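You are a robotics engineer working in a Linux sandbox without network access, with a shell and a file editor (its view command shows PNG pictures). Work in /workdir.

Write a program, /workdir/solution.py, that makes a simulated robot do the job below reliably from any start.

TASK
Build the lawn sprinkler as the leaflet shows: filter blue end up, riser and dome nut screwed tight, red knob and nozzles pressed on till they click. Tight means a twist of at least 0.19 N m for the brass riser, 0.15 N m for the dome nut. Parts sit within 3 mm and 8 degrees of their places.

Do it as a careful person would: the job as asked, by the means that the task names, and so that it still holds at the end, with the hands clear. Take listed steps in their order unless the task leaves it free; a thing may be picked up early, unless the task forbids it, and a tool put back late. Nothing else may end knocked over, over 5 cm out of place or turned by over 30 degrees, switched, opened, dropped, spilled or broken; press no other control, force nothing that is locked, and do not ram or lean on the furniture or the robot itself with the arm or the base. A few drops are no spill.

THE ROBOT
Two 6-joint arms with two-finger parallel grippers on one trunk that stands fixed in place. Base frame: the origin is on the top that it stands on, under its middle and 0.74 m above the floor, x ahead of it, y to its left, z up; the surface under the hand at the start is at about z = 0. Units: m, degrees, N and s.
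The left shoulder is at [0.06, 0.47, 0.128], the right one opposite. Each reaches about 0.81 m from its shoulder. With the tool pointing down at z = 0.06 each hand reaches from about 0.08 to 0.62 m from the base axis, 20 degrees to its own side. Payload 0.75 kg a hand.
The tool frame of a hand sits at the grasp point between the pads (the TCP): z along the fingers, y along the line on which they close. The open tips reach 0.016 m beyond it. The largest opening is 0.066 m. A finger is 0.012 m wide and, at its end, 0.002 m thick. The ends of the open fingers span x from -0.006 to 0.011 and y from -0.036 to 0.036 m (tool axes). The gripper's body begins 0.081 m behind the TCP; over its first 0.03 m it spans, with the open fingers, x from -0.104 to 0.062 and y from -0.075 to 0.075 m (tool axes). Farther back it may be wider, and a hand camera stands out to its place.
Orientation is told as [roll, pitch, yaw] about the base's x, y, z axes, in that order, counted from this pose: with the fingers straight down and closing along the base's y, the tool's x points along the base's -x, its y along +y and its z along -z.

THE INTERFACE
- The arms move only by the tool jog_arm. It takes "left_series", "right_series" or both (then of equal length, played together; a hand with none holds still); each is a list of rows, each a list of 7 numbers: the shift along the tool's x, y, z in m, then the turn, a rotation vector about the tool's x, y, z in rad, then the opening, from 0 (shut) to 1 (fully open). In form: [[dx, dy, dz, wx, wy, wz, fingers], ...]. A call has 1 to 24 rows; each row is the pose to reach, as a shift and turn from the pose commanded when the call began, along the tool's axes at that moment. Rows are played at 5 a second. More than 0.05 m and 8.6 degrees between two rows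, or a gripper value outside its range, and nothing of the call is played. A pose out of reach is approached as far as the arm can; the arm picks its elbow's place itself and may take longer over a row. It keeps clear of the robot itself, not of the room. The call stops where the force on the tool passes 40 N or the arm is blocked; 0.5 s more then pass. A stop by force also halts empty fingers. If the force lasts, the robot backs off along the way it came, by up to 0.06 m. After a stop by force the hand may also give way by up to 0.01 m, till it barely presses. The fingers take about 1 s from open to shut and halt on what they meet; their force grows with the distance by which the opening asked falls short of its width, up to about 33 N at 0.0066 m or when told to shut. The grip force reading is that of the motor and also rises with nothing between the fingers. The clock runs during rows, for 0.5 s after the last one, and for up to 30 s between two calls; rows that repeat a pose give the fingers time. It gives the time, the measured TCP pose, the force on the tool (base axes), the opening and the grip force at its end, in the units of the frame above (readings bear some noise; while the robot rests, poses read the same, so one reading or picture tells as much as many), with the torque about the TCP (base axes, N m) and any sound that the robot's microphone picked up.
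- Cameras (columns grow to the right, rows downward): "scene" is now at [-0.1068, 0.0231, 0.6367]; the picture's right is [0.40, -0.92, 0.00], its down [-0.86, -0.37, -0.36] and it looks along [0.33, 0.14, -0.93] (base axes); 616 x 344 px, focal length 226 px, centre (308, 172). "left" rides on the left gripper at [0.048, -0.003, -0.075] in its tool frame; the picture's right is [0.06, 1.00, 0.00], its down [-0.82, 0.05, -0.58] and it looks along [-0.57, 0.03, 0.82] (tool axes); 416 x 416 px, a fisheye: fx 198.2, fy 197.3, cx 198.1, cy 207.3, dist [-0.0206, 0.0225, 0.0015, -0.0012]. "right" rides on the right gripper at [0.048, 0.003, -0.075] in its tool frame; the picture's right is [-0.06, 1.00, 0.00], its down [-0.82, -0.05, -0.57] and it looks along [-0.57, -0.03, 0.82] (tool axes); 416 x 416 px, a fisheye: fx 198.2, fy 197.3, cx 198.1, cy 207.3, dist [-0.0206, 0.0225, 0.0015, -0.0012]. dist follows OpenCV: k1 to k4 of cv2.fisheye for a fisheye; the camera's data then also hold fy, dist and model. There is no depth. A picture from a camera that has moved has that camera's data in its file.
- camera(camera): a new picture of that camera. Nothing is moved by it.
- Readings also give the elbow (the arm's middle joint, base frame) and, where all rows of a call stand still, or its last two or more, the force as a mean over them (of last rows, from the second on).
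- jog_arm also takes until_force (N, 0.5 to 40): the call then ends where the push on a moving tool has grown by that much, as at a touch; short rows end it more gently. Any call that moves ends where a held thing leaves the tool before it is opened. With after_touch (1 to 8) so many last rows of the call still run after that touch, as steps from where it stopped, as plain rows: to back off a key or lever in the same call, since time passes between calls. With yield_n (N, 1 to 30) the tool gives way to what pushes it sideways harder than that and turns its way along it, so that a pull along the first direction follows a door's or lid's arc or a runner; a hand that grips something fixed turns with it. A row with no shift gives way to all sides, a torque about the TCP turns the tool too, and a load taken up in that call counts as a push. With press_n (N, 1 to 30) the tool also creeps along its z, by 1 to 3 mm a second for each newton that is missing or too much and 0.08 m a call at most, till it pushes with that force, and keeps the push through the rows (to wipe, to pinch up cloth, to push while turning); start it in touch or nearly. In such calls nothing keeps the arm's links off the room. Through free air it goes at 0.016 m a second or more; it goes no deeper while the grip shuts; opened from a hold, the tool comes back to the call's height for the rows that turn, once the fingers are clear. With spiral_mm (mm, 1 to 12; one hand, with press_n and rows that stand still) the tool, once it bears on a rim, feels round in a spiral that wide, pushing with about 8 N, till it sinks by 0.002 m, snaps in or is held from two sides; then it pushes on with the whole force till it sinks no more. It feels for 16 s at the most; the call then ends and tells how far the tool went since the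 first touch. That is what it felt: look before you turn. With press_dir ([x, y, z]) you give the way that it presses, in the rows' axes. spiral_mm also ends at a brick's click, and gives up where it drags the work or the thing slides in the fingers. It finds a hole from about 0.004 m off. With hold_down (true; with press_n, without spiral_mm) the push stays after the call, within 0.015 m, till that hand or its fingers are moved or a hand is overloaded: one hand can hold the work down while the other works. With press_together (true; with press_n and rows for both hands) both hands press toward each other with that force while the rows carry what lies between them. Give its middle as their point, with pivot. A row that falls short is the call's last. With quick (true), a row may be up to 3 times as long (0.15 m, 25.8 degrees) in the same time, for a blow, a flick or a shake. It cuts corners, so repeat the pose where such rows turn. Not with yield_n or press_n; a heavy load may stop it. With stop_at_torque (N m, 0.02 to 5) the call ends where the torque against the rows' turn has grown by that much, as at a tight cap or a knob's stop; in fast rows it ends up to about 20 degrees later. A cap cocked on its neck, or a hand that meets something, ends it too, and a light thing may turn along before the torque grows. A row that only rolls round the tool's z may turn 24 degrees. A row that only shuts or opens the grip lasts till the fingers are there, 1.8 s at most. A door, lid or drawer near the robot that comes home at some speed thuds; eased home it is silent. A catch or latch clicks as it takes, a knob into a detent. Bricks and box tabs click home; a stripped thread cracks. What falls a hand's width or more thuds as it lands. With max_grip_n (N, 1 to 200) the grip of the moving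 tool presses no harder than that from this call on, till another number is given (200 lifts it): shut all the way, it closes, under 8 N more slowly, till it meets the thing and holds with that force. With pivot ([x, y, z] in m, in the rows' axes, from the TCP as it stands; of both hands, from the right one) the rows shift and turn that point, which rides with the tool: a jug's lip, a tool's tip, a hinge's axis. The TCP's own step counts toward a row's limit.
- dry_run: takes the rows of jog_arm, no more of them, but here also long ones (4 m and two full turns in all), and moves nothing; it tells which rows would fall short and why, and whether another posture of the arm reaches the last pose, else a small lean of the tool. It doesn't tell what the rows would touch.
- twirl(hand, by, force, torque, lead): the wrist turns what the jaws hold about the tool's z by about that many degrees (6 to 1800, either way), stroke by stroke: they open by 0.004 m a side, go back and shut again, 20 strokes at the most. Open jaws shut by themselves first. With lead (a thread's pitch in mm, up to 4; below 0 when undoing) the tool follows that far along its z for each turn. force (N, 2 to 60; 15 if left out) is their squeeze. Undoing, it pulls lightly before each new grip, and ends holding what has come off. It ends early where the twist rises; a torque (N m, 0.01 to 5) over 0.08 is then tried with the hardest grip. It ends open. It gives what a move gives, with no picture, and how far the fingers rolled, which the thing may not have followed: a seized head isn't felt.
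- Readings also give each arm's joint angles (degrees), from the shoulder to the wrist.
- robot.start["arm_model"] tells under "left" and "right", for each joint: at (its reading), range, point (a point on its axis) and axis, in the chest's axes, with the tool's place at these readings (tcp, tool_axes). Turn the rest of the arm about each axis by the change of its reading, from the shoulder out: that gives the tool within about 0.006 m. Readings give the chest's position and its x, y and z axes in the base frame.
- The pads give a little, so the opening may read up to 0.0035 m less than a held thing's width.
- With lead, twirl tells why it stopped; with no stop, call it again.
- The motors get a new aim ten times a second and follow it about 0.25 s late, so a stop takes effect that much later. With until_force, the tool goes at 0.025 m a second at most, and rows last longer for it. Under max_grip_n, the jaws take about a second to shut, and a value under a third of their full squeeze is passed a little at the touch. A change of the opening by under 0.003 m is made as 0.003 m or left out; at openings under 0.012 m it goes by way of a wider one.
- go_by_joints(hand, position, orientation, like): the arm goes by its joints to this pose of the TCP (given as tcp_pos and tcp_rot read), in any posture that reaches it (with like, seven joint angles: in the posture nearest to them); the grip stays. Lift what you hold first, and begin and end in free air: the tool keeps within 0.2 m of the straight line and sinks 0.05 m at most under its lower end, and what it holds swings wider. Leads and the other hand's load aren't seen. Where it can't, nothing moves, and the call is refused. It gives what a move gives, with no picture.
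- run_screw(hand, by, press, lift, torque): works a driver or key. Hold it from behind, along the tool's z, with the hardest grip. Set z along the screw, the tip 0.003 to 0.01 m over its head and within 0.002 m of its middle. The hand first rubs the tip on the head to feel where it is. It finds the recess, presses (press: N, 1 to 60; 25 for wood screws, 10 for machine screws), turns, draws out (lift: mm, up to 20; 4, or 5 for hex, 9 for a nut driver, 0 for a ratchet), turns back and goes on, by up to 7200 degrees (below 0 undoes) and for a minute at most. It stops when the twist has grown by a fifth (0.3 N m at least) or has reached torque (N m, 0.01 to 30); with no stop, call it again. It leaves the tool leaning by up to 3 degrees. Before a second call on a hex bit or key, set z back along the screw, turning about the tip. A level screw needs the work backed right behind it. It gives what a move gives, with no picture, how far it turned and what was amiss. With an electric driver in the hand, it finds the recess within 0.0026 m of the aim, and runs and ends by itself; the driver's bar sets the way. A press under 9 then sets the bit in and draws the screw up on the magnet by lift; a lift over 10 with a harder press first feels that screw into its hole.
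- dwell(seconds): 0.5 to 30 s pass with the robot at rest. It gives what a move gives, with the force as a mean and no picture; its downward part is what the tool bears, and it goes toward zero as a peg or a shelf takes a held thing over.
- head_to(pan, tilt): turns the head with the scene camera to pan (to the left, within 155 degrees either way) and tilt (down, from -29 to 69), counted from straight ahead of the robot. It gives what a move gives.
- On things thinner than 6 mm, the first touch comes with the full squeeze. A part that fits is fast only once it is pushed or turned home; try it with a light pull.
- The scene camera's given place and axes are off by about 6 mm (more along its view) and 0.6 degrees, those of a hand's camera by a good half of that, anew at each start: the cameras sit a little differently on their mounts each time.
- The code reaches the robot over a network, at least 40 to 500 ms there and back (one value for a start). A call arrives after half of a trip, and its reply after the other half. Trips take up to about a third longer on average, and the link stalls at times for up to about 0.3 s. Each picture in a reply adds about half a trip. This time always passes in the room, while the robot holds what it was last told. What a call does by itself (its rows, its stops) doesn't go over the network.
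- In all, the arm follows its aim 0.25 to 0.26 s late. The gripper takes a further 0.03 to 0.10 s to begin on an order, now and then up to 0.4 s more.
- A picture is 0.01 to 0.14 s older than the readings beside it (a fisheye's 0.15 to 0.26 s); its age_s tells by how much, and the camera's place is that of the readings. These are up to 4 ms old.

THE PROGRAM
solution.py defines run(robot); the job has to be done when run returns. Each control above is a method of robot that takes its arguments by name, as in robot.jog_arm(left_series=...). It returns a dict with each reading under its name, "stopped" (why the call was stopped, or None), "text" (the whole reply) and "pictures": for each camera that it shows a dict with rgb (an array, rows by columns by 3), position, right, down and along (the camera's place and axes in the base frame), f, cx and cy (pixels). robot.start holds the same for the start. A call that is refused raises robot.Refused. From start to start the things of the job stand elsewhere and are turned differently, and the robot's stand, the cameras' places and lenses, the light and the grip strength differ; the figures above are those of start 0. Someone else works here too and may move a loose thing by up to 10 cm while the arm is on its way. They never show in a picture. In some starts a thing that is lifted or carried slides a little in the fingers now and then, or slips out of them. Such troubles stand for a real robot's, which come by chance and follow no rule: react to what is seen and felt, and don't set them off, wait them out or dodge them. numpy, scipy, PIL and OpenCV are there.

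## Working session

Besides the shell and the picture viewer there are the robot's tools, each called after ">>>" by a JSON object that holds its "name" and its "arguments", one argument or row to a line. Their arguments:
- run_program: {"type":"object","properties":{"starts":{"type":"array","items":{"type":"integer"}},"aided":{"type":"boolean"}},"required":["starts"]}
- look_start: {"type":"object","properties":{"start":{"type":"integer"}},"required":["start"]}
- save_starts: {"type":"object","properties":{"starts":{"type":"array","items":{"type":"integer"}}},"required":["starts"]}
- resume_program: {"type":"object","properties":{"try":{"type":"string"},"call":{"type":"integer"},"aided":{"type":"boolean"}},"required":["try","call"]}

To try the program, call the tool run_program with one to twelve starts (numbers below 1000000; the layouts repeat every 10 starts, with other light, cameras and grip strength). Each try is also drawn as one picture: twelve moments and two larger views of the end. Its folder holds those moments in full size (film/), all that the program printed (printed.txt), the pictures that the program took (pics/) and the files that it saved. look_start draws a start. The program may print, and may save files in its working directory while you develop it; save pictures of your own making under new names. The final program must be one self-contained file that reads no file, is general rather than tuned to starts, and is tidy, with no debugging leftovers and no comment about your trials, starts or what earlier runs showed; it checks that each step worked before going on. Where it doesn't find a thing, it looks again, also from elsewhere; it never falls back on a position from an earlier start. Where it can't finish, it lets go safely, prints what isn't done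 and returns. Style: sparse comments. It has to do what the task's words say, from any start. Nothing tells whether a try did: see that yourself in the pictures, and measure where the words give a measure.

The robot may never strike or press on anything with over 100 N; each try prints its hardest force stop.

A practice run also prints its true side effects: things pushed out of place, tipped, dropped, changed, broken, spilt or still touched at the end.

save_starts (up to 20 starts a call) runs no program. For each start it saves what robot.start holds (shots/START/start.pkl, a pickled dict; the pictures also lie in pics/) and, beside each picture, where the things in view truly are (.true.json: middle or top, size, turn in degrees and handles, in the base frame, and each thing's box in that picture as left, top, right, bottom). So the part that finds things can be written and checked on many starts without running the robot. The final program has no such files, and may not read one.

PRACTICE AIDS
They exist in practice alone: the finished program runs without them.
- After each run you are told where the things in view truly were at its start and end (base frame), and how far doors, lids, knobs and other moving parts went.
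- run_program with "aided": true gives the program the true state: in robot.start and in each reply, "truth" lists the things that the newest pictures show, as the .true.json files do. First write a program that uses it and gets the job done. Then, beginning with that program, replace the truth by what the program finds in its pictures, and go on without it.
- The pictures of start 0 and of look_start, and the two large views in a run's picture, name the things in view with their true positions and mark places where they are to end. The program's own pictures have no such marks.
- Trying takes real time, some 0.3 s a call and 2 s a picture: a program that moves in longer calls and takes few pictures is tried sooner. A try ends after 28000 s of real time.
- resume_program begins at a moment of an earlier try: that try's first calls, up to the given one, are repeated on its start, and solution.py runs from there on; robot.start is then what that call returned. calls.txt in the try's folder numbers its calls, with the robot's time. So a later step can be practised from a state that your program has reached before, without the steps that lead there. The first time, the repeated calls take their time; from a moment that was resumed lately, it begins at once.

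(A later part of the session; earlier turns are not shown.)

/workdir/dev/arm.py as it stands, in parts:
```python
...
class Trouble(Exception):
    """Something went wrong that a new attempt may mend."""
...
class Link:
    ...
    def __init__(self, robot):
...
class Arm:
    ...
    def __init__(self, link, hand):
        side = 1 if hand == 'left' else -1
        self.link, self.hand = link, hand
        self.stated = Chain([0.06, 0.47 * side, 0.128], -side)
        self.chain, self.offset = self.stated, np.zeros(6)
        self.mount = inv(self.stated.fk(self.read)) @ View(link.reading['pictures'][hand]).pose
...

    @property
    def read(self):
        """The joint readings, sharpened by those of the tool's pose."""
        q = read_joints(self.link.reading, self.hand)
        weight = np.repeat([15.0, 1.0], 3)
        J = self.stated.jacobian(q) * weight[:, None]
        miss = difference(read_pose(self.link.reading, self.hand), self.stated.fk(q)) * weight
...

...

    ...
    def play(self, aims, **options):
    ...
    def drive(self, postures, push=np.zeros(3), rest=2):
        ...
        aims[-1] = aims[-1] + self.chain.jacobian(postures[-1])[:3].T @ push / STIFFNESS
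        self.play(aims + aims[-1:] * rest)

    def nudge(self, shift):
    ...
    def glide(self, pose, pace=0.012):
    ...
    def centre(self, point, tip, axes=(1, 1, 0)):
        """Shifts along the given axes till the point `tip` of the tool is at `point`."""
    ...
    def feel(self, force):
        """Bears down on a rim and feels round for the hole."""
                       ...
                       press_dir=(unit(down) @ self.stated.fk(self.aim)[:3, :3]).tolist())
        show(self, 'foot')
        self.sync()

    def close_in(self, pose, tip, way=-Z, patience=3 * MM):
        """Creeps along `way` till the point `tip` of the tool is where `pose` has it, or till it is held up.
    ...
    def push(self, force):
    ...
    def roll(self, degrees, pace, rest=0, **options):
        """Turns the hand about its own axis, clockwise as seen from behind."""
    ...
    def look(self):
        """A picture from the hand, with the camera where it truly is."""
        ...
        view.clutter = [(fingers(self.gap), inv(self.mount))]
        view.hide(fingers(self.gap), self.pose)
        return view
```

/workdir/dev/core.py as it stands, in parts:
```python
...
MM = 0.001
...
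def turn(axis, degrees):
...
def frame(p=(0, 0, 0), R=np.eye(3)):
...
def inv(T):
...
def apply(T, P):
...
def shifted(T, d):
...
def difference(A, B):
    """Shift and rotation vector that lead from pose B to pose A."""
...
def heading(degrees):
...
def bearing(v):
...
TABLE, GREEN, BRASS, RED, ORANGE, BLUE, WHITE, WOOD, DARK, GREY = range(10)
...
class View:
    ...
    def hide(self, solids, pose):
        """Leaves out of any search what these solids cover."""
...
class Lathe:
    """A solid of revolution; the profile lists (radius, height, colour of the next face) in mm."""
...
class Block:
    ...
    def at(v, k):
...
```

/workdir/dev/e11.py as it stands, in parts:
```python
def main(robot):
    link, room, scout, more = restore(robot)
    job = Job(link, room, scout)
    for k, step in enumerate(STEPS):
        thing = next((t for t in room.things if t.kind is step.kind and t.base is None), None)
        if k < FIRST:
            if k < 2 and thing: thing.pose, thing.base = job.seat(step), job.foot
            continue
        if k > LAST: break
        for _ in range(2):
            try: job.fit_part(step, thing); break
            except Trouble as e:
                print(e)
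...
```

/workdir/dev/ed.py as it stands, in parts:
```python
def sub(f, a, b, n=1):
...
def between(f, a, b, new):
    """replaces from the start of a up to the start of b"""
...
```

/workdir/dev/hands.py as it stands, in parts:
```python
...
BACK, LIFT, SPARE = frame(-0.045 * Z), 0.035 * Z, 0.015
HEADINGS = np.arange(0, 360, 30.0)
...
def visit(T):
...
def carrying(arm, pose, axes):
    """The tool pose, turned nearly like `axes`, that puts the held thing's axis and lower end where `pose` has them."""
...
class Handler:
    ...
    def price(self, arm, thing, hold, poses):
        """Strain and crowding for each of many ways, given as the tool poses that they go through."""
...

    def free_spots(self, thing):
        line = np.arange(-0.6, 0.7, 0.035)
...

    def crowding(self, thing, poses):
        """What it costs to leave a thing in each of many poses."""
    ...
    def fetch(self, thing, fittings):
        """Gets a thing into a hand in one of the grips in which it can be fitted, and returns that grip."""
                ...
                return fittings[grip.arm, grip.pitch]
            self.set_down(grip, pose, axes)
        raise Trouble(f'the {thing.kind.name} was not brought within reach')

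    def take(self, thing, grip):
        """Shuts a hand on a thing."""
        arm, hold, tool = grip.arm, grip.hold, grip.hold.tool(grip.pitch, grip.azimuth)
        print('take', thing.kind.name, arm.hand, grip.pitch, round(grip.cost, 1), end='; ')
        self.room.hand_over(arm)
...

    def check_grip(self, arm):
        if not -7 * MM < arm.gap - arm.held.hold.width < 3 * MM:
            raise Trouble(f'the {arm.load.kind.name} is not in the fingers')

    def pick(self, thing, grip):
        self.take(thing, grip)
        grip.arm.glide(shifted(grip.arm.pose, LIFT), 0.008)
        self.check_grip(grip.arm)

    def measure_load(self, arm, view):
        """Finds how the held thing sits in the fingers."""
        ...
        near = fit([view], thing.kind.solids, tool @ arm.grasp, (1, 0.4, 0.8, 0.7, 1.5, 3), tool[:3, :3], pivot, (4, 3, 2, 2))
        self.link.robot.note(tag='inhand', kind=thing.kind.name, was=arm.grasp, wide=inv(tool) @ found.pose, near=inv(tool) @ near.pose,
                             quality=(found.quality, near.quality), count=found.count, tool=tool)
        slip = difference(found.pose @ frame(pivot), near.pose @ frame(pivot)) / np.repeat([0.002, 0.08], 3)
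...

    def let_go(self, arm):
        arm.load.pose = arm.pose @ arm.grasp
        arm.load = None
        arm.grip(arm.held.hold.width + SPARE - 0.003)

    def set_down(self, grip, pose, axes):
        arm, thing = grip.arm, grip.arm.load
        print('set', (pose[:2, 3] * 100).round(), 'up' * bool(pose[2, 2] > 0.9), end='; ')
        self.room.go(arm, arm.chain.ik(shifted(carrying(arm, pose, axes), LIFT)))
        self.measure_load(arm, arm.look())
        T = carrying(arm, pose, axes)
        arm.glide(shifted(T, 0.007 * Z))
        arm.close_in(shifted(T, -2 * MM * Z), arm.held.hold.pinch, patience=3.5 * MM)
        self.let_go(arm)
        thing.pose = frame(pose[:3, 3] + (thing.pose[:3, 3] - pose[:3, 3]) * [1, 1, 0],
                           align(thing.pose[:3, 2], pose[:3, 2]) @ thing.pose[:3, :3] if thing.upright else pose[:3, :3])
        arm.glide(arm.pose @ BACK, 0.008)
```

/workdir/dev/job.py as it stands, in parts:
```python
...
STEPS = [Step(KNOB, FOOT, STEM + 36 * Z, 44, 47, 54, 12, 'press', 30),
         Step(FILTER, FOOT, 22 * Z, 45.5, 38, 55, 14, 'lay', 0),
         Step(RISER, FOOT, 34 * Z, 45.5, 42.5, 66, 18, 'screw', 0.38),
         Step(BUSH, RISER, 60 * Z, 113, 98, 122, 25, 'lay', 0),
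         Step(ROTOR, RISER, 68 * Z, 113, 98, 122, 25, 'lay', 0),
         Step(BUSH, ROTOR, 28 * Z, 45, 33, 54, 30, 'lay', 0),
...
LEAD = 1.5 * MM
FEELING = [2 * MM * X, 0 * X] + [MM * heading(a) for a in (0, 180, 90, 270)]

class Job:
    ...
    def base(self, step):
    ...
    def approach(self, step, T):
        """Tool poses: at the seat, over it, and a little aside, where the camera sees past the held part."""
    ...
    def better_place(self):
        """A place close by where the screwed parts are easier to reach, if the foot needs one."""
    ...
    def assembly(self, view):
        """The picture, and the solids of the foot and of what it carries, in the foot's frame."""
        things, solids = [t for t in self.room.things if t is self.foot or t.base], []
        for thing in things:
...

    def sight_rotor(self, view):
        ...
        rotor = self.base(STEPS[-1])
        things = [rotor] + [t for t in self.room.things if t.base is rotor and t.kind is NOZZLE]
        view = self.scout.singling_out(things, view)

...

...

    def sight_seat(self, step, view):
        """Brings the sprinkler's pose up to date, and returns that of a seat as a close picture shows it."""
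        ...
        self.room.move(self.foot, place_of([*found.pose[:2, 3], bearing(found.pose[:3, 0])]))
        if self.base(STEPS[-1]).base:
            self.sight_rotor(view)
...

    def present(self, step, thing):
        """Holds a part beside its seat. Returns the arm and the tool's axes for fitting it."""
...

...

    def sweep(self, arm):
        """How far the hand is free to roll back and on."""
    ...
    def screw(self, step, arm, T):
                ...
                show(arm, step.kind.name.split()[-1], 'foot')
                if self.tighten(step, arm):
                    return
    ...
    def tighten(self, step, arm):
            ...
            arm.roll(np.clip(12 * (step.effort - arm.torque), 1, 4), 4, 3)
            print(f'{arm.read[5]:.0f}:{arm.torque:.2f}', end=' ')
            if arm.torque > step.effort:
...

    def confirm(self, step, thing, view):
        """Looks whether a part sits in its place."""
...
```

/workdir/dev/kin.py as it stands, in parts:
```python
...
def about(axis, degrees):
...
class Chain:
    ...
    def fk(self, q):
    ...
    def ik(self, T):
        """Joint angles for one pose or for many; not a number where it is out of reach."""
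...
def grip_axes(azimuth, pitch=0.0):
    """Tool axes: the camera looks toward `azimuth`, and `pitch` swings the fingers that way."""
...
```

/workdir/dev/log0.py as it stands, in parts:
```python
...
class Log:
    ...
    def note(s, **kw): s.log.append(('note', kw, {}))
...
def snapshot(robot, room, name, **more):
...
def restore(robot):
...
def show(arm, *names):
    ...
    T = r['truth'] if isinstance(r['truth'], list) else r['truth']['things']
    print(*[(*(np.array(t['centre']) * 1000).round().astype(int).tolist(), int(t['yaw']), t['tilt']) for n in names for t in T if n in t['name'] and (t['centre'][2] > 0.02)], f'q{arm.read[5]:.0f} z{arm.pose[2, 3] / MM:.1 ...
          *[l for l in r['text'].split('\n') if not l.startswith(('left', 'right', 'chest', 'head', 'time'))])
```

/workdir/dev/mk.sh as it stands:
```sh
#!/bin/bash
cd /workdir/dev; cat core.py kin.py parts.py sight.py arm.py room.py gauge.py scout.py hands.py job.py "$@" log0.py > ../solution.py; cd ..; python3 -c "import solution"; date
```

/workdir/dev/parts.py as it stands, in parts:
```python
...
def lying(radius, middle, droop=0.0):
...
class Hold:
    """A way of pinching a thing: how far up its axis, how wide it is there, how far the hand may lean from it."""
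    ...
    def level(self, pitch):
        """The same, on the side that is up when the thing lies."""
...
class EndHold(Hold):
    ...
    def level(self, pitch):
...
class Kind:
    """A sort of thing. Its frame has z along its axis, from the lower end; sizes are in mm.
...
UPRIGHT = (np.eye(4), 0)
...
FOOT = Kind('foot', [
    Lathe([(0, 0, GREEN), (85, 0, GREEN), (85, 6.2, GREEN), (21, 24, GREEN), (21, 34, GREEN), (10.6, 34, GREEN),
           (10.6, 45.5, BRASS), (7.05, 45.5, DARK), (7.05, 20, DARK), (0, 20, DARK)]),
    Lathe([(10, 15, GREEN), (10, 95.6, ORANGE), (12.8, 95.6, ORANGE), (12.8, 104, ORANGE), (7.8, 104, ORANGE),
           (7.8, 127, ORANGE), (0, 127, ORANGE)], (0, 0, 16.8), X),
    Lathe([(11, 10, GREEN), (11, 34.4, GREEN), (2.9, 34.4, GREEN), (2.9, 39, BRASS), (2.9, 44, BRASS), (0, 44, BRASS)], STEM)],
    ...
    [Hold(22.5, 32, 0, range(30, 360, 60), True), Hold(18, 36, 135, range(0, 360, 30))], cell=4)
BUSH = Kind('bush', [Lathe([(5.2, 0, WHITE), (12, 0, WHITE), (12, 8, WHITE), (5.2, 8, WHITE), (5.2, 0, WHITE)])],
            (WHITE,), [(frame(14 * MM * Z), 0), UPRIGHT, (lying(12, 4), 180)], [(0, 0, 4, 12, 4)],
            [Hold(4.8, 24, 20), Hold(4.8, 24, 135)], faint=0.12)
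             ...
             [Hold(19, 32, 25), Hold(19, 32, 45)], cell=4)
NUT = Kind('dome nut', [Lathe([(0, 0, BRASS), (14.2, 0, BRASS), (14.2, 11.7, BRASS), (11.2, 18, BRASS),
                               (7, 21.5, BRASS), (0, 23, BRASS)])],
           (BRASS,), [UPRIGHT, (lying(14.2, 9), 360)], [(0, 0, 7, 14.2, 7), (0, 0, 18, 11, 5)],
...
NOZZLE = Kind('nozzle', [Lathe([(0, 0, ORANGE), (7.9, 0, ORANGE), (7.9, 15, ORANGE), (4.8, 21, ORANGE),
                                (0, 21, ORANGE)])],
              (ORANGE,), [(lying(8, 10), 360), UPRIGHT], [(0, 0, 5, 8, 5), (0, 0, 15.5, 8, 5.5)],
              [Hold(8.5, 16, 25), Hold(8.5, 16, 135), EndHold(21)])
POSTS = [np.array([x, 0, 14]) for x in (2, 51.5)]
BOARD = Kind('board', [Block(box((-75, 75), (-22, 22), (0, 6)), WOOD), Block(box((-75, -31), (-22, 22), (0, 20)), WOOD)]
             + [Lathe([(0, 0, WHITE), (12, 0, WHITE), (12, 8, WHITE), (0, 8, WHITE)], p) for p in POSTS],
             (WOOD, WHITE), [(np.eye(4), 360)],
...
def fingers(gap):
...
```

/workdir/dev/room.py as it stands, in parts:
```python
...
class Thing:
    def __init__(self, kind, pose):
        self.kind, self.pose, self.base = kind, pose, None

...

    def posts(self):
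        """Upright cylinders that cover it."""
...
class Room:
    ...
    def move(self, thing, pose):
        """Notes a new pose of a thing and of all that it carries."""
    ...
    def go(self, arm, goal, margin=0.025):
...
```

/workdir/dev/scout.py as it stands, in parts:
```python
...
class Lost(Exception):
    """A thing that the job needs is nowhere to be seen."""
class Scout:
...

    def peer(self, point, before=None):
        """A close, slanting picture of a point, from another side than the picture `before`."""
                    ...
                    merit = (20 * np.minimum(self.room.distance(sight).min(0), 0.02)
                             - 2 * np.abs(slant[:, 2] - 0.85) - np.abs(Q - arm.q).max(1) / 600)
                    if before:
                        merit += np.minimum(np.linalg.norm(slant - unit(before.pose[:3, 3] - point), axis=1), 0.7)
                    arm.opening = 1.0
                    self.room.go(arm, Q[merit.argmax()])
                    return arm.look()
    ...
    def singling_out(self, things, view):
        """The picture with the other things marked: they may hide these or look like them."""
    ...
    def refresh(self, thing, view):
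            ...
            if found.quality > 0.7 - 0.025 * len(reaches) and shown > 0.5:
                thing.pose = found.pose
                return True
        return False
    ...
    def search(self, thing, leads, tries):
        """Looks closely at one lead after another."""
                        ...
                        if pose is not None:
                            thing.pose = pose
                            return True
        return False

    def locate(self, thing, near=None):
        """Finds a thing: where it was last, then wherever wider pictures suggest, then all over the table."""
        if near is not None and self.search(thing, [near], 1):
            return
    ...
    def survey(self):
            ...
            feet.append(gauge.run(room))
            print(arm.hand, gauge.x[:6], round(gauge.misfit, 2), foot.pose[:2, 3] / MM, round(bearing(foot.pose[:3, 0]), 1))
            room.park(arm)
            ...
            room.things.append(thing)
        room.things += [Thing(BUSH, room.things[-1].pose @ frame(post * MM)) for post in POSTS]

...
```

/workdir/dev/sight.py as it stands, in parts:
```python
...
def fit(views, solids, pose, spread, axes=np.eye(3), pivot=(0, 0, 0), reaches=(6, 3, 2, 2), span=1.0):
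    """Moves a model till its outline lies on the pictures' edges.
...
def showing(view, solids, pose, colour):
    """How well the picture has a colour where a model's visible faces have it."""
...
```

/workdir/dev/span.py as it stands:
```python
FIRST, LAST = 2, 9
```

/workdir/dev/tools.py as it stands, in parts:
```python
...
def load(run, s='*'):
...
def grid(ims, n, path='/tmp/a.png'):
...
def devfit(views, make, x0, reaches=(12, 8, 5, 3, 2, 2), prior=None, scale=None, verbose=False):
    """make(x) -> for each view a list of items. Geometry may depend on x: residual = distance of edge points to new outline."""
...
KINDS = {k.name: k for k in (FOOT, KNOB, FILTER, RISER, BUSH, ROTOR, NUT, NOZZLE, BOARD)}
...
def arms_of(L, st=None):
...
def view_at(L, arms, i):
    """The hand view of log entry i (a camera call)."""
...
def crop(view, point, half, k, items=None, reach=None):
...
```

```bash
cd /workdir/dev; export PYTHONPATH=$PYTHONPATH:.; cat > /tmp/v.py <<'E'
from tools import *
L = load(29, 11); arms = arms_of(L); ims = []
for j in (445, 449, 463, 486, 390, 422):
    kw = L[j][1]; i = max(k for k in range(j) if L[k][0] == 'camera'); v = view_at(L, arms, i)
    kind = KINDS[kw['kind']]; pose = kw['pose'] if 'pose' in kw else kw['tool'] @ kw['near']
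    ims.append(crop(v, apply(pose, kind.middle), 50, 4)[::-1, ::-1].copy())
grid(ims, 3)
print([r['right_finger_gap'] for n,k,r in L[449:465] if n=='jog_arm'], [r['left_finger_gap'] for n,k,r in L[449:465] if n=='jog_arm'])
E
python3 /tmp/v.py
```

```text
[0.043, 0.043, 0.043, 0.043, 0.043, 0.0269, 0.0269, 0.0269, 0.0269] [0.0659, 0.0659, 0.0659, 0.0659, 0.0659, 0.0659, 0.0659, 0.0659, 0.0659]
```

View /tmp/a.png

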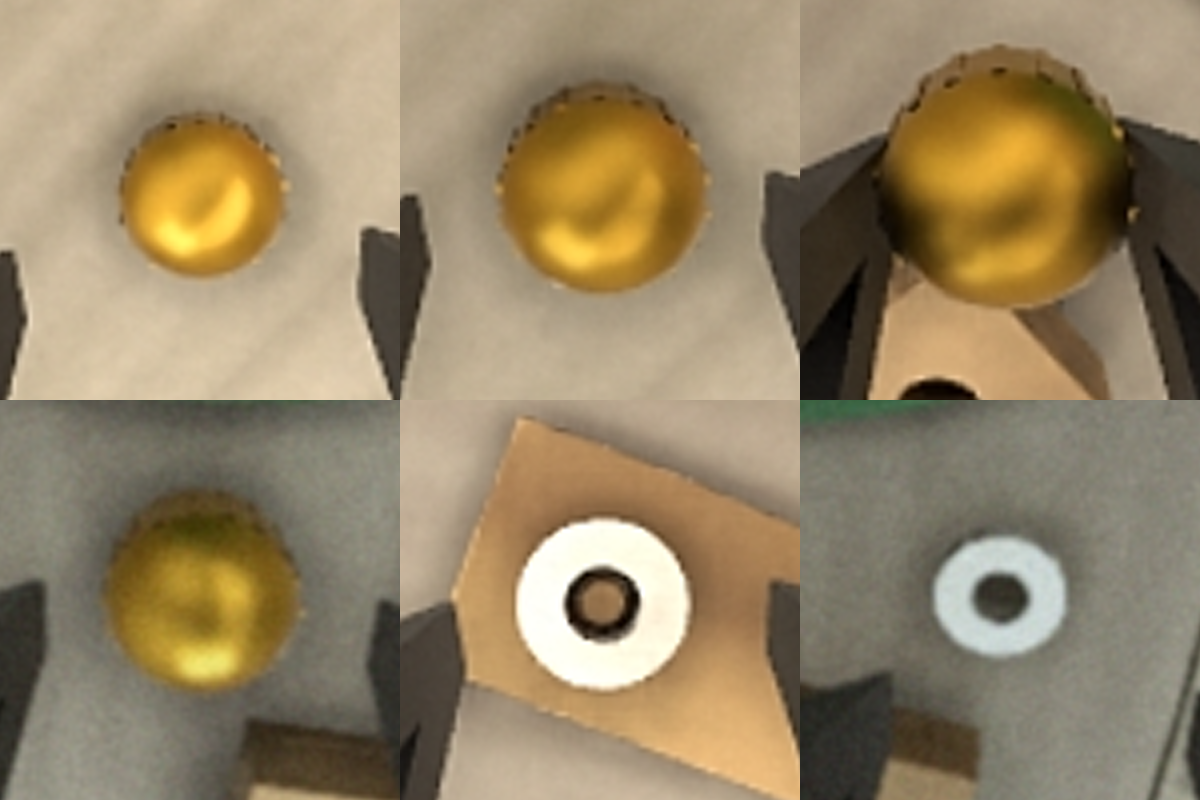

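```bash
cd /workdir/dev; export PYTHONPATH=$PYTHONPATH:.; cat > /tmp/v.py <<'E'
from tools import *
def nut(r, zb, top):
    a = np.radians([0, 20, 40, 60, 80])
    return [Lathe([(0, 0, GREY), (r, 0, GREY)] + [(r * np.cos(t), zb + (top - zb) * np.sin(t), BRASS) for t in a] + [(0, top, BRASS)])]
sets = []
for run, s in ((29, 11), (22, 11), (21, 13), (21, 14), (21, 10), (20, 13), (20, 14), (20, 10)):
    try: L = load(run, s); arms = arms_of(L)
    except Exception as e: continue
    js = [j for j, (n, kw, r) in enumerate(L) if n == 'note' and kw.get('kind') == 'dome nut' and kw['tag'] in ('refresh', 'spot') and kw['quality'] > 0.6]
    pics = {}
    for j in js: pics.setdefault(max(k for k in range(j) if L[k][0] == 'camera'), L[j][1]['pose'])
    print(run, s, list(pics))
    for i, pose in pics.items():
        if pose[2, 2] > 0.9: sets.append((view_at(L, arms, i), pose))
views = [v for v, p in sets]
def make(x):
    m = nut(*x[:3])
    return [[(m, inv(v.pose) @ frame([p[0, 3] + x[3 + 2 * k] * MM, p[1, 3] + x[4 + 2 * k] * MM, 0]))] + v.clutter[:0] for k, (v, p) in enumerate(sets)]
x, sd, med = devfit(views, make, np.r_[14, 13, 23, np.zeros(2 * len(sets))], (5, 3, 2, 2), np.r_[3, 3, 0.3, np.full(2 * len(sets), 5)])
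print(x, sd[:3], med)
M = make(x)
grid([crop(v, p[:3, 3] + 0.012 * Z, 45, 3, M[k], 2)[::-1, ::-1].copy() for k, (v, p) in enumerate(sets)][:12], 4)
E
python3 /tmp/v.py; ls ../runs | tail -22 | tr '\n' ' '
```

```text
29 11 [444, 448, 481, 485]
22 11 []
[13.64 11.47 22.99  0.    0.76 -0.11  1.97  0.91  1.09  1.68  1.73] [0.1  1.22 0.3 ] 0.26422473704394206
016_start10 016_start14 016_start17 017_start10 017_start11 017_start13 017_start14 018_start10 018_start11 018_start13 018_start14 019_start11 020_start11 021_start11 022_start11 023_start11 024_start11 025_start11 026_start11 027_start11 028_start11 029_start11 
```

View /tmp/a.png

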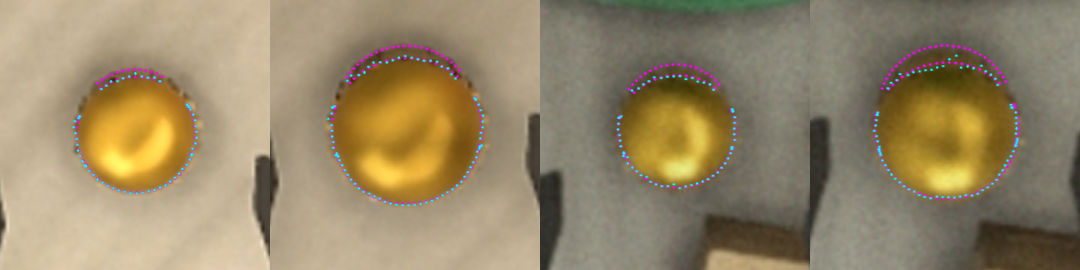

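```bash
cd /workdir/dev; export PYTHONPATH=$PYTHONPATH:.; sed -i 's/GREY/TABLE/g; s/for run, s in (.*):$/for run, s in ((29, 11), (18, 10), (18, 11), (18, 13), (18, 14)):/' /tmp/v.py; python3 /tmp/v.py
```

```text
29 11 [444, 448, 481, 485]
18 10 [120]
18 11 [127]
18 13 [131]
18 14 [124]
[13.8  10.17 22.88  0.05  0.55 -0.11  1.62  0.62  0.84  1.44  1.4   0.23  0.08  0.11 -0.05 -0.02  0.1   0.01 -0.05] [0.09 1.14 0.29] 0.229080137956697
```

View /tmp/a.png

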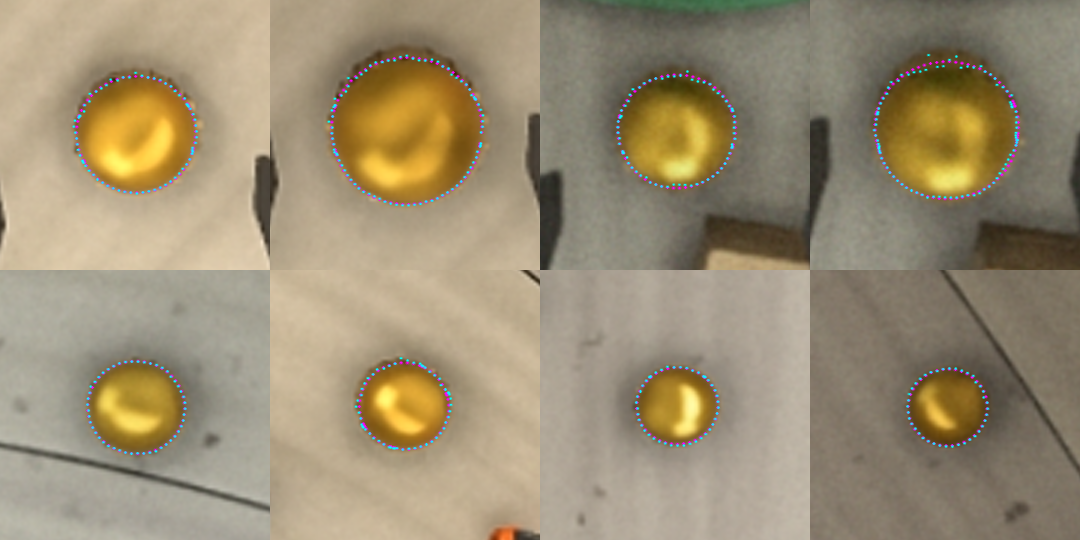

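```bash
cd /workdir/dev; export PYTHONPATH=$PYTHONPATH:.; cat ed.py; cp job.py job_old.py; cat > /tmp/p.py <<'E'
from ed import *
sub('parts.py', """BUSH = Kind('bush', [Lathe([(5.2, 0, WHITE), (12, 0, WHITE), (12, 8, WHITE), (5.2, 8, WHITE), (5.2, 0, WHITE)])],
            (WHITE,), [(frame(14 * MM * Z), 0), UPRIGHT, (lying(12, 4), 180)], [(0, 0, 4, 12, 4)],""",
"""BUSH = Kind('bush', [Lathe([(5.2, 0, WHITE), (12, 0, TABLE), (12, 8, WHITE), (5.2, 8, TABLE), (5.2, 0, TABLE)])],
            (WHITE,), [(frame(14 * MM * Z), 0), UPRIGHT], [(0, 0, 4, 12, 4)],""")
sub('parts.py', """NUT = Kind('dome nut', [Lathe([(0, 0, BRASS), (14.2, 0, BRASS), (14.2, 11.7, BRASS), (11.2, 18, BRASS),
                               (7, 21.5, BRASS), (0, 23, BRASS)])],""",
"""NUT = Kind('dome nut', [Lathe([(0, 0, BRASS), (13.8, 0, TABLE), (13.8, 11, BRASS), (13, 15.1, BRASS),
                               (10.6, 18.7, BRASS), (6.9, 21.4, BRASS), (2.4, 22.8, BRASS), (0, 23, BRASS)])],""")
sub('parts.py', """             + [Lathe([(0, 0, WHITE), (12, 0, WHITE), (12, 8, WHITE), (0, 8, WHITE)], p) for p in POSTS],""",
"""             + [Lathe([(5.5, 0, TABLE), (11.7, 0, TABLE), (11.7, 7.7, WHITE), (5.5, 7.7, WHITE)], p) for p in POSTS],""")
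sub('arm.py', """        self.play(aims + aims[-1:] * rest)
""", """        aims = [self.aim] + aims
        d = difference(self.stated.fk(aims[1:]), self.stated.fk(aims[:-1]))
        counts = np.linalg.norm(d.reshape(-1, 2, 3), axis=2) // [0.046, 0.14] + 1
        self.play([aim for a, b, n in zip(aims, aims[1:], counts.max(1).astype(int)) for aim in np.linspace(a, b, n + 1)[1:]]
                  + aims[-1:] * rest)
""")
sub('arm.py', """        view.hide(fingers(self.gap), self.pose)
""", """        view.hide(fingers(self.gap), self.pose)
        if self.load:
            self.load.pose = self.pose @ self.grasp
""")
sub('arm.py', "        show(self, 'foot')\n", "")
sub('room.py', """    def posts(self):""", """    def part_of(self, other):
        return self is other or (self.base is not None and self.base.part_of(other))

    def posts(self):""")
sub('scout.py', "    def peer(self, point, before=None):", "    def peer(self, point, before=None, steepness=0.85):")
sub('scout.py', "np.abs(slant[:, 2] - 0.85)", "np.abs(slant[:, 2] - steepness)")
sub('scout.py', "                    arm.opening = 1.0\n", "                    arm.opening = 0.0 if arm.load else 1.0\n")
sub('scout.py', "                thing.pose = found.pose\n", "                self.room.move(thing, found.pose)\n")
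sub('scout.py', "                            thing.pose = pose\n", "                            self.room.move(thing, pose)\n")
sub('scout.py', '''    def locate(self, thing, near=None):
        """Finds a thing: where it was last, then wherever wider pictures suggest, then all over the table."""
''', '''    def locate(self, thing):
        """Finds a thing: where it was last, then wherever wider pictures suggest, then all over the table."""
        if thing.base:
            self.search(thing.base, [thing.base.middle], 1)
        near = None if thing.pose is None else thing.middle * [1, 1, 0] + 0.012 * Z
''')
sub('scout.py', """        room.things += [Thing(BUSH, room.things[-1].pose @ frame(post * MM)) for post in POSTS]""",
"""        room.things += [Thing(BUSH, thing.pose @ frame(post * MM), thing) for post in POSTS]""")
sub('scout.py', "            print(arm.hand, gauge.x[:6]", "            debug(arm.hand, gauge.x[:6]")
sub('room.py', """    def __init__(self, kind, pose):
        self.kind, self.pose, self.base = kind, pose, None""", """    def __init__(self, kind, pose, base=None):
        self.kind, self.pose, self.base, self.fitted = kind, pose, base, False""")
sub('hands.py', "        print('take', thing.kind.name, arm.hand, grip.pitch, round(grip.cost, 1), end='; ')", "        debug('take', thing.kind.name, arm.hand[0], int(grip.pitch), round(grip.cost, 1))")
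sub('hands.py', "        print('set', (pose[:2, 3] * 100).round(), 'up' * bool(pose[2, 2] > 0.9), end='; ')", "        debug('set', (pose[:2, 3] * 100).round(), 'up' * bool(pose[2, 2] > 0.9))")
sub('hands.py', """        self.take(thing, grip)
        grip.arm.glide""", """        self.take(thing, grip)
        thing.base = None
        grip.arm.glide""")
sub('hands.py', """    def check_grip(self, arm):
        if not -7 * MM < arm.gap - arm.held.hold.width < 3 * MM:
""", """    def check_grip(self, arm):
        if not -7 * MM < arm.gap - arm.held.hold.width < 3 * MM:
""")
sub('hands.py', """        self.link.robot.note(tag='inhand', kind=thing.kind.name, was=arm.grasp, wide=inv(tool) @ found.pose, near=inv(tool) @ near.pose,
                             quality""", """        self.link.robot.note(tag='inhand', kind=thing.kind.name, was=arm.grasp, wide=inv(tool) @ found.pose, near=inv(tool) @ near.pose, quality""")
between('hands.py', "    def let_go(self, arm):", "        T = carrying(arm, pose, axes)\n        arm.glide(shifted(T, 0.007", '''    def let_go(self, arm):
        thing, arm.load = arm.load, None
        if not thing.base:
            self.room.move(thing, arm.pose @ arm.grasp)
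        arm.grip(max(arm.gap, arm.held.hold.width) + SPARE - 0.003)

    def withdraw(self, arm):
        """Gets a hand out of close quarters, letting go of what it should not carry off."""
        if arm.load and (arm.load.base or arm.load.kind is FOOT or arm.gap < arm.held.hold.width / 3):
            self.let_go(arm)
        if arm.pose[2, 3] < 0.16:
            with suppress(Trouble):
                arm.glide(shifted(arm.pose, LIFT) if arm.load else arm.pose @ BACK, 0.008)

    def put_away(self, arm):
        """Sets down what a hand holds, somewhere near."""
        thing, grip = arm.load, arm.held
        thing.pose = arm.pose @ arm.grasp
        rest = np.eye(4) if thing.pose[2, 2] > 0.6 else min((pose for pose, _ in thing.kind.rests), key=lambda T: abs(T[2, 2]))
        poses = frame(self.free_spots(thing)[:, None], about('z', HEADINGS)).reshape(-1, 4, 4) @ rest
        tools = poses @ grip.hold.level(grip.pitch)
        cost = (self.price(arm, thing, grip.hold, visit(tools)) + self.crowding(thing, poses)
                + 3 * np.linalg.norm(poses[:, :3, 3] - thing.middle, axis=1))
        if cost.min() == np.inf:
            raise Trouble(f'there is no place for the {thing.kind.name}')
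        self.set_down(arm, poses[cost.argmin()], tools[cost.argmin(), :3, :3])

    def set_down(self, arm, pose, axes):
        thing = arm.load
        debug('set', (pose[:2, 3] * 100).round(), 'up' * bool(pose[2, 2] > 0.9))
        self.room.go(arm, arm.chain.ik(shifted(carrying(arm, pose, axes), LIFT)))
        with suppress(Trouble):
            self.measure_load(arm, arm.look())
''')
sub('hands.py', "            self.set_down(grip, pose, axes)", "            self.set_down(grip.arm, pose, axes)\n            self.scout.locate(thing) if self.doubt else None")
sub('hands.py', "\n            self.scout.locate(thing) if self.doubt else None", "")
E
python3 /tmp/p.py; tail -22 hands.py
```

```text
def sub(f, a, b, n=1):
    s = open(f).read(); assert a in s, (f, a); open(f, 'w').write(s.replace(a, b, n))
def between(f, a, b, new):
    """replaces from the start of a up to the start of b"""
    s = open(f).read(); i = s.index(a); j = s.index(b, i + 1) if b else len(s); open(f, 'w').write(s[:i] + new + s[j:])
        rest = np.eye(4) if thing.pose[2, 2] > 0.6 else min((pose for pose, _ in thing.kind.rests), key=lambda T: abs(T[2, 2]))
        poses = frame(self.free_spots(thing)[:, None], about('z', HEADINGS)).reshape(-1, 4, 4) @ rest
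        tools = poses @ grip.hold.level(grip.pitch)
        cost = (self.price(arm, thing, grip.hold, visit(tools)) + self.crowding(thing, poses)
                + 3 * np.linalg.norm(poses[:, :3, 3] - thing.middle, axis=1))
        if cost.min() == np.inf:
            raise Trouble(f'there is no place for the {thing.kind.name}')
        self.set_down(arm, poses[cost.argmin()], tools[cost.argmin(), :3, :3])

    def set_down(self, arm, pose, axes):
        thing = arm.load
        debug('set', (pose[:2, 3] * 100).round(), 'up' * bool(pose[2, 2] > 0.9))
        self.room.go(arm, arm.chain.ik(shifted(carrying(arm, pose, axes), LIFT)))
        with suppress(Trouble):
            self.measure_load(arm, arm.look())
        T = carrying(arm, pose, axes)
        arm.glide(shifted(T, 0.007 * Z))
        arm.close_in(shifted(T, -2 * MM * Z), arm.held.hold.pinch, patience=3.5 * MM)
        self.let_go(arm)
        thing.pose = frame(pose[:3, 3] + (thing.pose[:3, 3] - pose[:3, 3]) * [1, 1, 0],
                           align(thing.pose[:3, 2], pose[:3, 2]) @ thing.pose[:3, :3] if thing.upright else pose[:3, :3])
        arm.glide(arm.pose @ BACK, 0.008)
```

```bash
cd /workdir/dev; export PYTHONPATH=$PYTHONPATH:.; cat > /tmp/p.py <<'E'
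from ed import *
sub('hands.py', """        with suppress(Trouble):
            self.measure_load(arm, arm.look())
""", """        with suppress(Trouble):
            self.measure_load(arm, arm.look())
        if arm.empty:
            raise Trouble(f'the {thing.kind.name} has slipped out')
""")
sub('hands.py', "arm.gap < arm.held.hold.width / 3)", "arm.empty)")
sub('arm.py', """    @property
    def torque(self):""", """    @property
    def empty(self):
        return self.gap < 4 * MM

    @property
    def torque(self):""")
sub('job.py', "FEELING = [2 * MM * X, 0 * X] + [MM * heading(a) for a in (0, 180, 90, 270)]", "FEELING = [0 * X, 0 * X] + [1.5 * MM * heading(a) for a in (0, 120, 240)]")
sub('job.py', "if t is self.foot or t.base], []", "if t.part_of(self.foot)], []")
sub('job.py', "things = [rotor] + [t for t in self.room.things if t.base is rotor and t.kind is NOZZLE]", "things = [rotor] + [t for t in self.room.things if t.base is rotor and t.kind is NOZZLE and t.fitted]")
between('job.py', "    def present(self, step, thing):", "    def sweep(self, arm):", '''    def fittings(self, step, thing):
        return self.hands.grips(thing, self.seat(step), step.kind.final, partial(self.approach, step), 4)

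    def present(self, step, thing):
        """Holds a part beside its seat. Returns the arm and the tool's axes for fitting it."""
        fittings = self.fittings(step, thing)
        if not fittings:
            raise Trouble(f'no hand can fit the {step.kind.name}')
        grip = self.hands.fetch(thing, fittings)
        arm, axes = grip.arm, grip_axes(grip.azimuth, grip.pitch)
        self.room.go(arm, arm.chain.ik(self.approach(step, carrying(arm, self.seat(step), axes))[2]), 0.015)
        return arm, axes

    def enter(self, step, arm, axes):
        """Sights the seat and lowers the part onto it, feeling for the hole if it is caught on the rim.

        Returns the tool's pose for the seated part."""
        for offset in FEELING:
            view = arm.look()
            self.hands.measure_load(arm, view)
            seat, tip = shifted(self.sight_seat(step, view), offset), arm.grasp[:3, 3]
            T = frame(seat[:3, 3] - axes @ tip, axes) if step.finish == 'screw' else carrying(arm, seat, axes)
            _, over, aside = self.approach(step, T)
            arm.glide(over, 0.008)
            arm.centre(seat[:3, 3], tip)
            if arm.close_in(T, tip) > (step.entered - step.seat[2]) * MM:
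                debug('caught', ((apply(arm.pose, tip) - seat[:3, 3]) / MM).round(1))
                arm.feel(8)
            self.hands.check_grip(arm)
            debug('left', ((apply(arm.pose, tip) - seat[:3, 3]) / MM).round(1))
            if (apply(arm.pose, tip) - seat[:3, 3])[2] < (step.entered - step.seat[2]) * MM:
                arm.load.pose, arm.load.base = arm.pose @ arm.grasp, self.base(step)
                return T
            arm.glide(shifted(over, 3 * MM * Z), 0.008)
            arm.glide(aside, 0.008)
        raise Trouble(f'the {step.kind.name} does not go on')

    def retake(self, step, thing):
        """Takes a part that is on its way home already. Returns the arm and the tool's pose for the seated part."""
        grip = self.hands.easiest(thing, step.kind.final)
        self.hands.take(thing, grip)
        T = shifted(grip.arm.pose, (self.seat(step) - thing.pose)[2, 3] * Z)
        if (thing.pose - self.seat(step))[2, 3] > (step.entered - step.seat[2]) * MM:
            grip.arm.feel(8)
        return grip.arm, T

    def lay(self, step, arm, T):
        arm.push(0)

    def press(self, step, arm, T):
        clicks, tip = self.link.clicks, arm.grasp[:3, 3]
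        for force in np.linspace(6, step.effort, 5):
            arm.push(force)
            debug(int(force), ((apply(arm.pose, tip) - apply(T, tip)) / MM).round(1), self.link.clicks - clicks)
            if self.link.clicks > clicks:
                break
        arm.push(0)
        if self.link.clicks == clicks:
            raise Trouble(f'the {step.kind.name} has not clicked')

''')
sub('job.py', "            print(f'{arm.read[5]:.0f}:{arm.torque:.2f}', end=' ')", "            debug(f'{arm.read[5]:.0f}:{arm.torque:.2f}')")
between('job.py', "    def confirm(self, step, thing, view):", None, '''    def inspect(self, step, thing):
        """Looks from the side how far over its seat a part sits; None if it is not there."""
        view = self.scout.peer(apply(self.seat(step), step.kind.middle), steepness=0.6)
        seat = frame(self.sight_seat(step, view)[:3, 3], turn(Z, bearing(thing.pose[:3, 0])))
        view, best, rise = self.scout.singling_out([thing], view), 0.25, None
        for height in np.arange(0, step.mouth - step.seat[2] + 4, 4) * MM:
            found = fit([view], step.kind.solids, shifted(seat, height * Z), (0.7, 0.7, 3, 1, 1, 10), reaches=(4, 3, 2, 2))
            merit = found.quality * showing(view, step.kind.solids, found.pose, step.kind.colours[0])
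            self.link.robot.note(tag='mark', quality=found.quality, count=found.count, pose=found.pose, was=seat, kind='confirm ' + step.kind.name, shown=merit)
            if merit > best:
                best, rise = merit + 0.1, (found.pose - seat)[2, 3]
                thing.pose = frame(self.seat(step)[:3, 3] + rise * Z, turn(Z, bearing(found.pose[:3, 0])))
        thing.base = None if rise is None else self.base(step)
        debug('rise', rise and round(rise / MM, 1), round(best - 0.1, 2))
        return rise

    def fit_part(self, step, thing):
        if thing.part_of(self.foot):
            arm, T = self.retake(step, thing)
        else:
            arm, axes = self.present(step, thing)
            T = self.enter(step, arm, axes)
        snapshot(self.link.robot, self.room, 'entered', hand=arm.hand, grasp=arm.grasp, T=T)
        getattr(self, step.finish)(step, arm, T)
        self.hands.withdraw(arm)
        show(arm, step.kind.name.split()[-1], 'foot')
        rise = self.inspect(step, thing)
        if rise is None or rise > 3 * MM:
            raise Trouble(f'the {step.kind.name} is not home')
        thing.pose[2, 3], thing.fitted = self.seat(step)[2, 3], True

    def recover(self, step, thing):
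        """Frees the hands and finds out afresh where the sprinkler and a part are."""
        for arm in self.room.arms:
            self.hands.withdraw(arm)
        self.scout.locate(self.foot)
        for arm in self.room.arms:
            if arm.load:
                self.hands.put_away(arm)
        if not thing.part_of(self.foot) or self.inspect(step, thing) is None:
            self.scout.locate(thing)

    def place_foot(self):
        pose = self.better_place()
        if pose is not None:
            grip = self.hands.easiest(self.foot, FOOT.final)
            self.hands.take(self.foot, grip)
            grip.arm.glide(shifted(grip.arm.pose, pose[:3, 3] - self.foot.pose[:3, 3]), 0.005)
            self.hands.withdraw(grip.arm)
            self.scout.locate(self.foot)

    def spin_rotor(self, step, nozzle):
        """Turns the rotor by its hub if a barb is hard to get at."""
        rotor, costs = self.base(step), []
        spins, pose = np.array([0, 30, -30, 60, -60, 90, -90, 120, -120]), rotor.pose
        for spin in spins:
            self.room.move(rotor, pose @ frame(R=turn(Z, spin)))
            costs.append(min([grip.cost for grip in self.fittings(step, nozzle).values()] + [99]) + 4 * bool(spin) + abs(spin) / 90)
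        self.room.move(rotor, pose)
        debug('spin', np.round(costs))
        if np.argmin(costs):
            spin = spins[np.argmin(costs)]
            grip = self.hands.easiest(rotor, HUB, lambda T: visit(T) + tuple(T @ frame(R=turn(Z, -spin * k / 4)) for k in range(1, 5)))
            self.hands.take(rotor, grip)
            grip.arm.roll(-spin, 5, 3)
            self.room.move(rotor, rotor.pose @ frame(R=turn(Z, spin)))
            self.hands.withdraw(grip.arm)
            self.sight_seat(step, grip.arm.look())

    def do(self, step):
        loose = [t for t in self.room.things if t.kind is step.kind and not t.fitted]
        thing = min(loose, key=lambda t: min([grip.cost for hold in t.kind.holds[:1] for grip in self.hands.grips(t, t.pose, hold).values()] + [99]))
        for attempt in range(10):
            self.hands.doubt = 0.4 * max(0, attempt - 1)
            try:
                if attempt:
                    self.recover(step, thing)
                if step is STEPS[0]:
                    self.place_foot()
                if step.kind is NOZZLE and not thing.base:
                    self.spin_rotor(step, thing)
                self.fit_part(step, thing)
                print(f'the {step.kind.name} is in place')
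                return
            except Trouble as trouble:
                print(trouble)
        raise Lost(f'the {step.kind.name} was not fitted')
''')
sub('hands.py', "    def free_spots(self, thing):", '''    def easiest(self, thing, hold, route=visit):
        grips = self.grips(thing, thing.pose, hold, route)
        if not grips:
            raise Trouble(f'no grip on the {thing.kind.name} was found')
        return min(grips.values(), key=lambda grip: grip.cost)

    def free_spots(self, thing):''')
sub('parts.py', "NUT = Kind('dome nut'", "HUB = Hold(19, 32, 0, centred=True)\nNUT = Kind('dome nut'")
open('log0.py', 'a').write("""def debug(*a): print(*a, end='; ')
""")
open('e11.py', 'w').write("""def main(robot):
    link, room, scout, more = restore(robot)
    job = Job(link, room, scout)
    for k, step in enumerate(STEPS):
        if k < FIRST:
            thing = next((t for t in room.things if t.kind is step.kind and not t.fitted), None)
            if k < 2 and thing: thing.pose, thing.base, thing.fitted = job.seat(step), job.foot, True
            continue
        if k > LAST: break
        job.do(step)
        snapshot(robot, room, f'step{k}')
""")
E
python3 /tmp/p.py; grep -n "def strain" -A6 hands.py
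```

```text
11:def strain(arm, *poses):
12-    """How awkward it is for an arm to go through tool poses; infinite where it can't."""
13-    Q = arm.chain.ik(np.stack(poses))
14-    free, lean = leeway(Q).min(0), np.degrees(np.arccos(np.clip(-poses[0][..., 2, 2], -1, 1)))
15-    cost = 5 / (np.maximum(free, 0) + 2) + (lean / 45) ** 2 + (Q[0, ..., 3] / 100) ** 2
16-    return np.where((free > 2.5) & (lean < 68) & (np.abs(Q - Q[0]).max((0, -1)) < 35), cost, np.inf)
17-
```

```bash
cd /workdir/dev; export PYTHONPATH=$PYTHONPATH:.; cat > /tmp/p.py <<'E'
from ed import *
between('job.py', "    def spin_rotor(self, step, nozzle):", "    def do(self, step):", '''    def spin_rotor(self, step, nozzle):
        """Turns the rotor by its hub as long as a barb is hard to get at."""
        rotor, spins = self.base(step), np.arange(-180, 180, 30)
        for _ in range(4):
            pose, costs = rotor.pose, 4.0 * (spins != 0) + np.abs(spins) / 90
            for k, spin in enumerate(spins):
                self.room.move(rotor, pose @ frame(R=turn(Z, -spin)))
                costs[k] += min([grip.cost for grip in self.fittings(step, nozzle).values()] + [99])
            self.room.move(rotor, pose)
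            debug('spin', np.round(costs).astype(int))
            if not spins[costs.argmin()]:
                return
            grip = self.hands.easiest(rotor, HUB)
            self.hands.take(rotor, grip)
            spin = np.clip(spins[costs.argmin()], *self.sweep(grip.arm))
            grip.arm.roll(spin, 5, 3)
            self.room.move(rotor, rotor.pose @ frame(R=turn(Z, -spin)))
            self.hands.withdraw(grip.arm)
            self.sight_seat(step, grip.arm.look())

''')
sub('job.py', "if t.part_of(self.foot)], []", "if t is self.foot or t.fitted], []")
sub('job.py', "        if self.base(STEPS[-1]).base:", "        if self.base(STEPS[-1]).fitted:")
sub('hands.py', "def easiest(self, thing, hold, route=visit):\n        grips = self.grips(thing, thing.pose, hold, route)", "def easiest(self, thing, hold):\n        grips = self.grips(thing, thing.pose, hold)")
sub('job.py', "                show(arm, step.kind.name.split()[-1], 'foot')\n                if self.tighten", "                if self.tighten")
sub('job.py', "            arm.push(0)\n            arm.grip(hold.width + SPARE)", "            debug('r', int(abs(arm.read[5] - start)), round((apply(arm.pose, arm.grasp[:3, 3]) - seat)[2] / MM, 1))\n            arm.push(0)\n            arm.grip(hold.width + SPARE)")
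sub('log0.py', """, f'q{arm.read[5]:.0f} z{arm.pose[2, 3] / MM:.1f} F{r[arm.hand + "_wrist_force"][2]} M{arm.torque:.2f}',
          *[l for l in r['text'].split('\\n') if not l.startswith(('left', 'right', 'chest', 'head', 'time'))])""", ", end='; ')")
E
python3 /tmp/p.py; echo "FIRST, LAST = 2, 9" > span.py; ./mk.sh state.py span.py e11.py
```

```text
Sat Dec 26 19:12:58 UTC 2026
```

>>> {"name": "resume_program", "arguments": {
  "try": "022_start11",
  "call": 212,
  "aided": true
}}

```text
start 11: the program crashed; ended at 2380 s after 877 calls; force stops 0; side effects: none; picture: runs/030_start11/film.png
truly, at the start (base frame, m): sprinkler foot middle [0.347, 0.125, 0.023], turned 134.0 degrees; water filter middle [0.439, -0.097, 0.018], turned 47.0 degrees; nylon bush middle [0.17, -0.082, 0.018], turned 35.0 degrees; nylon bush middle [0.211, -0.054, 0.018], turned 35.0 degrees; sprinkler rotor middle [0.52, 0.339, 0.016], turned 32.0 degrees; brass riser middle [0.547, 0.035, 0.013], turned -88.0 degrees; spray nozzle middle [0.483, 0.183, 0.008], turned 161.0 degrees; spray nozzle middle [0.479, -0.01, 0.008], turned 53.0 degrees; spray nozzle middle [0.596, 0.22, 0.008], turned 158.0 degrees; dome nut middle [0.419, -0.041, 0.012], turned -31.0 degrees; flow knob middle [0.387, -0.13, 0.008], turned -137.0 degrees; leaflet middle [0.227, 0.3, 0.133], turned 58.0 degrees; parts board middle [0.213, -0.052, 0.01], turned 35.0 degrees
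truly, at the end (base frame, m): sprinkler foot middle [0.349, 0.123, 0.023], turned 130.0 degrees; sprinkler rotor middle [0.365, 0.09, 0.118], turned -172.0 degrees; brass riser middle [0.362, 0.107, 0.091], turned -176.0 degrees; spray nozzle middle [0.479, -0.01, 0.008], turned 53.0 degrees; spray nozzle middle [0.596, 0.22, 0.008], turned 158.0 degrees; dome nut middle [0.362, 0.107, 0.151], turned -17.0 degrees; flow knob middle [0.323, 0.154, 0.044], turned 118.0 degrees
rise 0.8 0.7; the bush is in place
take rotor l 0 0.4; left [ 0.2 -0.3  0.4]; (372, 96, 118, -143, 0) (347, 125, 23, 134, 0); rise -0.1 0.82; the rotor is in place
take bush r -17 1.1; set [31. -0.] up; take bush l 5 1.1; caught [ 1.4 -1.2 21.2]; left [-0.8  0.7  0. ]; (361, 110, 134, 109, 0) (362, 109, 98, 28, 0) (347, 125, 23, 134, 0); rise -0.2 0.9; the bush is in place
take dome nut r -5 0.8; set [28.  3.] up; take dome nut l 0 1.0; the left arm was held up: stopped in row 5 (left hand): the held thing left the tool; the commanded pose is now the measured one
take dome nut l -5 1.0; set [42. 24.] up; take dome nut l 0 0.7; the dome nut is not where it was
take dome nut l -45 2.3; set [42. 28.] up; take dome nut l 0 0.7; caught [ 0.5 -0.6 11.9]; left [ 0.6 -0.8 10.6]; caught [ 0.5 -0.5 11.7]; left [ 0.7 -0.8 10.6]; caught [ 1.2 -0.6 16.9]; left [-0.8 -0.7 10. ]; caught [ 1.2 -1.1 12.1]; left [ 1.2 -1.5 10.7]; caught [ 0.2 -0.6 12. ]; left [-0.2 -0.8 10.9]; the dome nut does not go on
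set [45. 31.] up; take dome nut l 0 0.7; caught [ 0.2  0.7 13. ]; left [ 0.3  0.5 12. ]; caught [-0.1  0.9 12.4]; left [ 0.2  0.9 11.5]; caught [ 1.   0.  12.7]; left [-1.5  0.9  9.3]; caught [-2.3 -2.7  7.5]; left [-1.5 -4.8  5.6]; r 114 4.7; r 299 3.1; r 299 2.4; r 304 0.5; r 299 -1.9; r 299 -2.5; r 299 -1.8; -89:0.33; (362, 107, 151, -17, 0) (349, 123, 23, 130, 0); rise 2.7 0.53; the dome nut is in place
spin [8 8 8 8 7 7 3 7 7 7 8 8]; take nozzle l 90 0.6; set [45. 23.] ; take nozzle l -45 2.0; set [45. 24.] up; take nozzle l 0 0.6; caught [ 1.  -2.3 13.8]; left [ 0.4 -3.5  4.1]; 6 [ 0.4 -3.5  4.2] 0; 11 [ 0.1 -4.   3.8] 0; 16 [ 0.2 -3.9  3.5] 0; 21 [ 0.3 -4.2  3.2] 0; 27 [ 0.4 -4.   3. ] 0; the nozzle has not clicked
rise None 0.15; Traceback (most recent call last):
  File "<frozen runpy>", line 203, in _run_module_as_main
  File "<frozen runpy>", line 88, in _run_code
  File "solution.py", line 1978, in run
    try: main(robot)
         ~~~~^^^^^^^
  File "solution.py", line 1957, in main
    job.do(step)
    ~~~~~~^^^^^^
  File "solution.py", line 1935, in do
    self.recover(step, thing)
    ~~~~~~~~~~~~^^^^^^^^^^^^^
  File "solution.py", line 1897, in recover
    self.scout.locate(thing)
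    ~~~~~~~~~~~~~~~~~^^^^^^^
  File "solution.py", line 1391, in locate
    raise Lost(f'the {thing.kind.name} was not found')
<run_path>.Lost: the nozzle was not found
```

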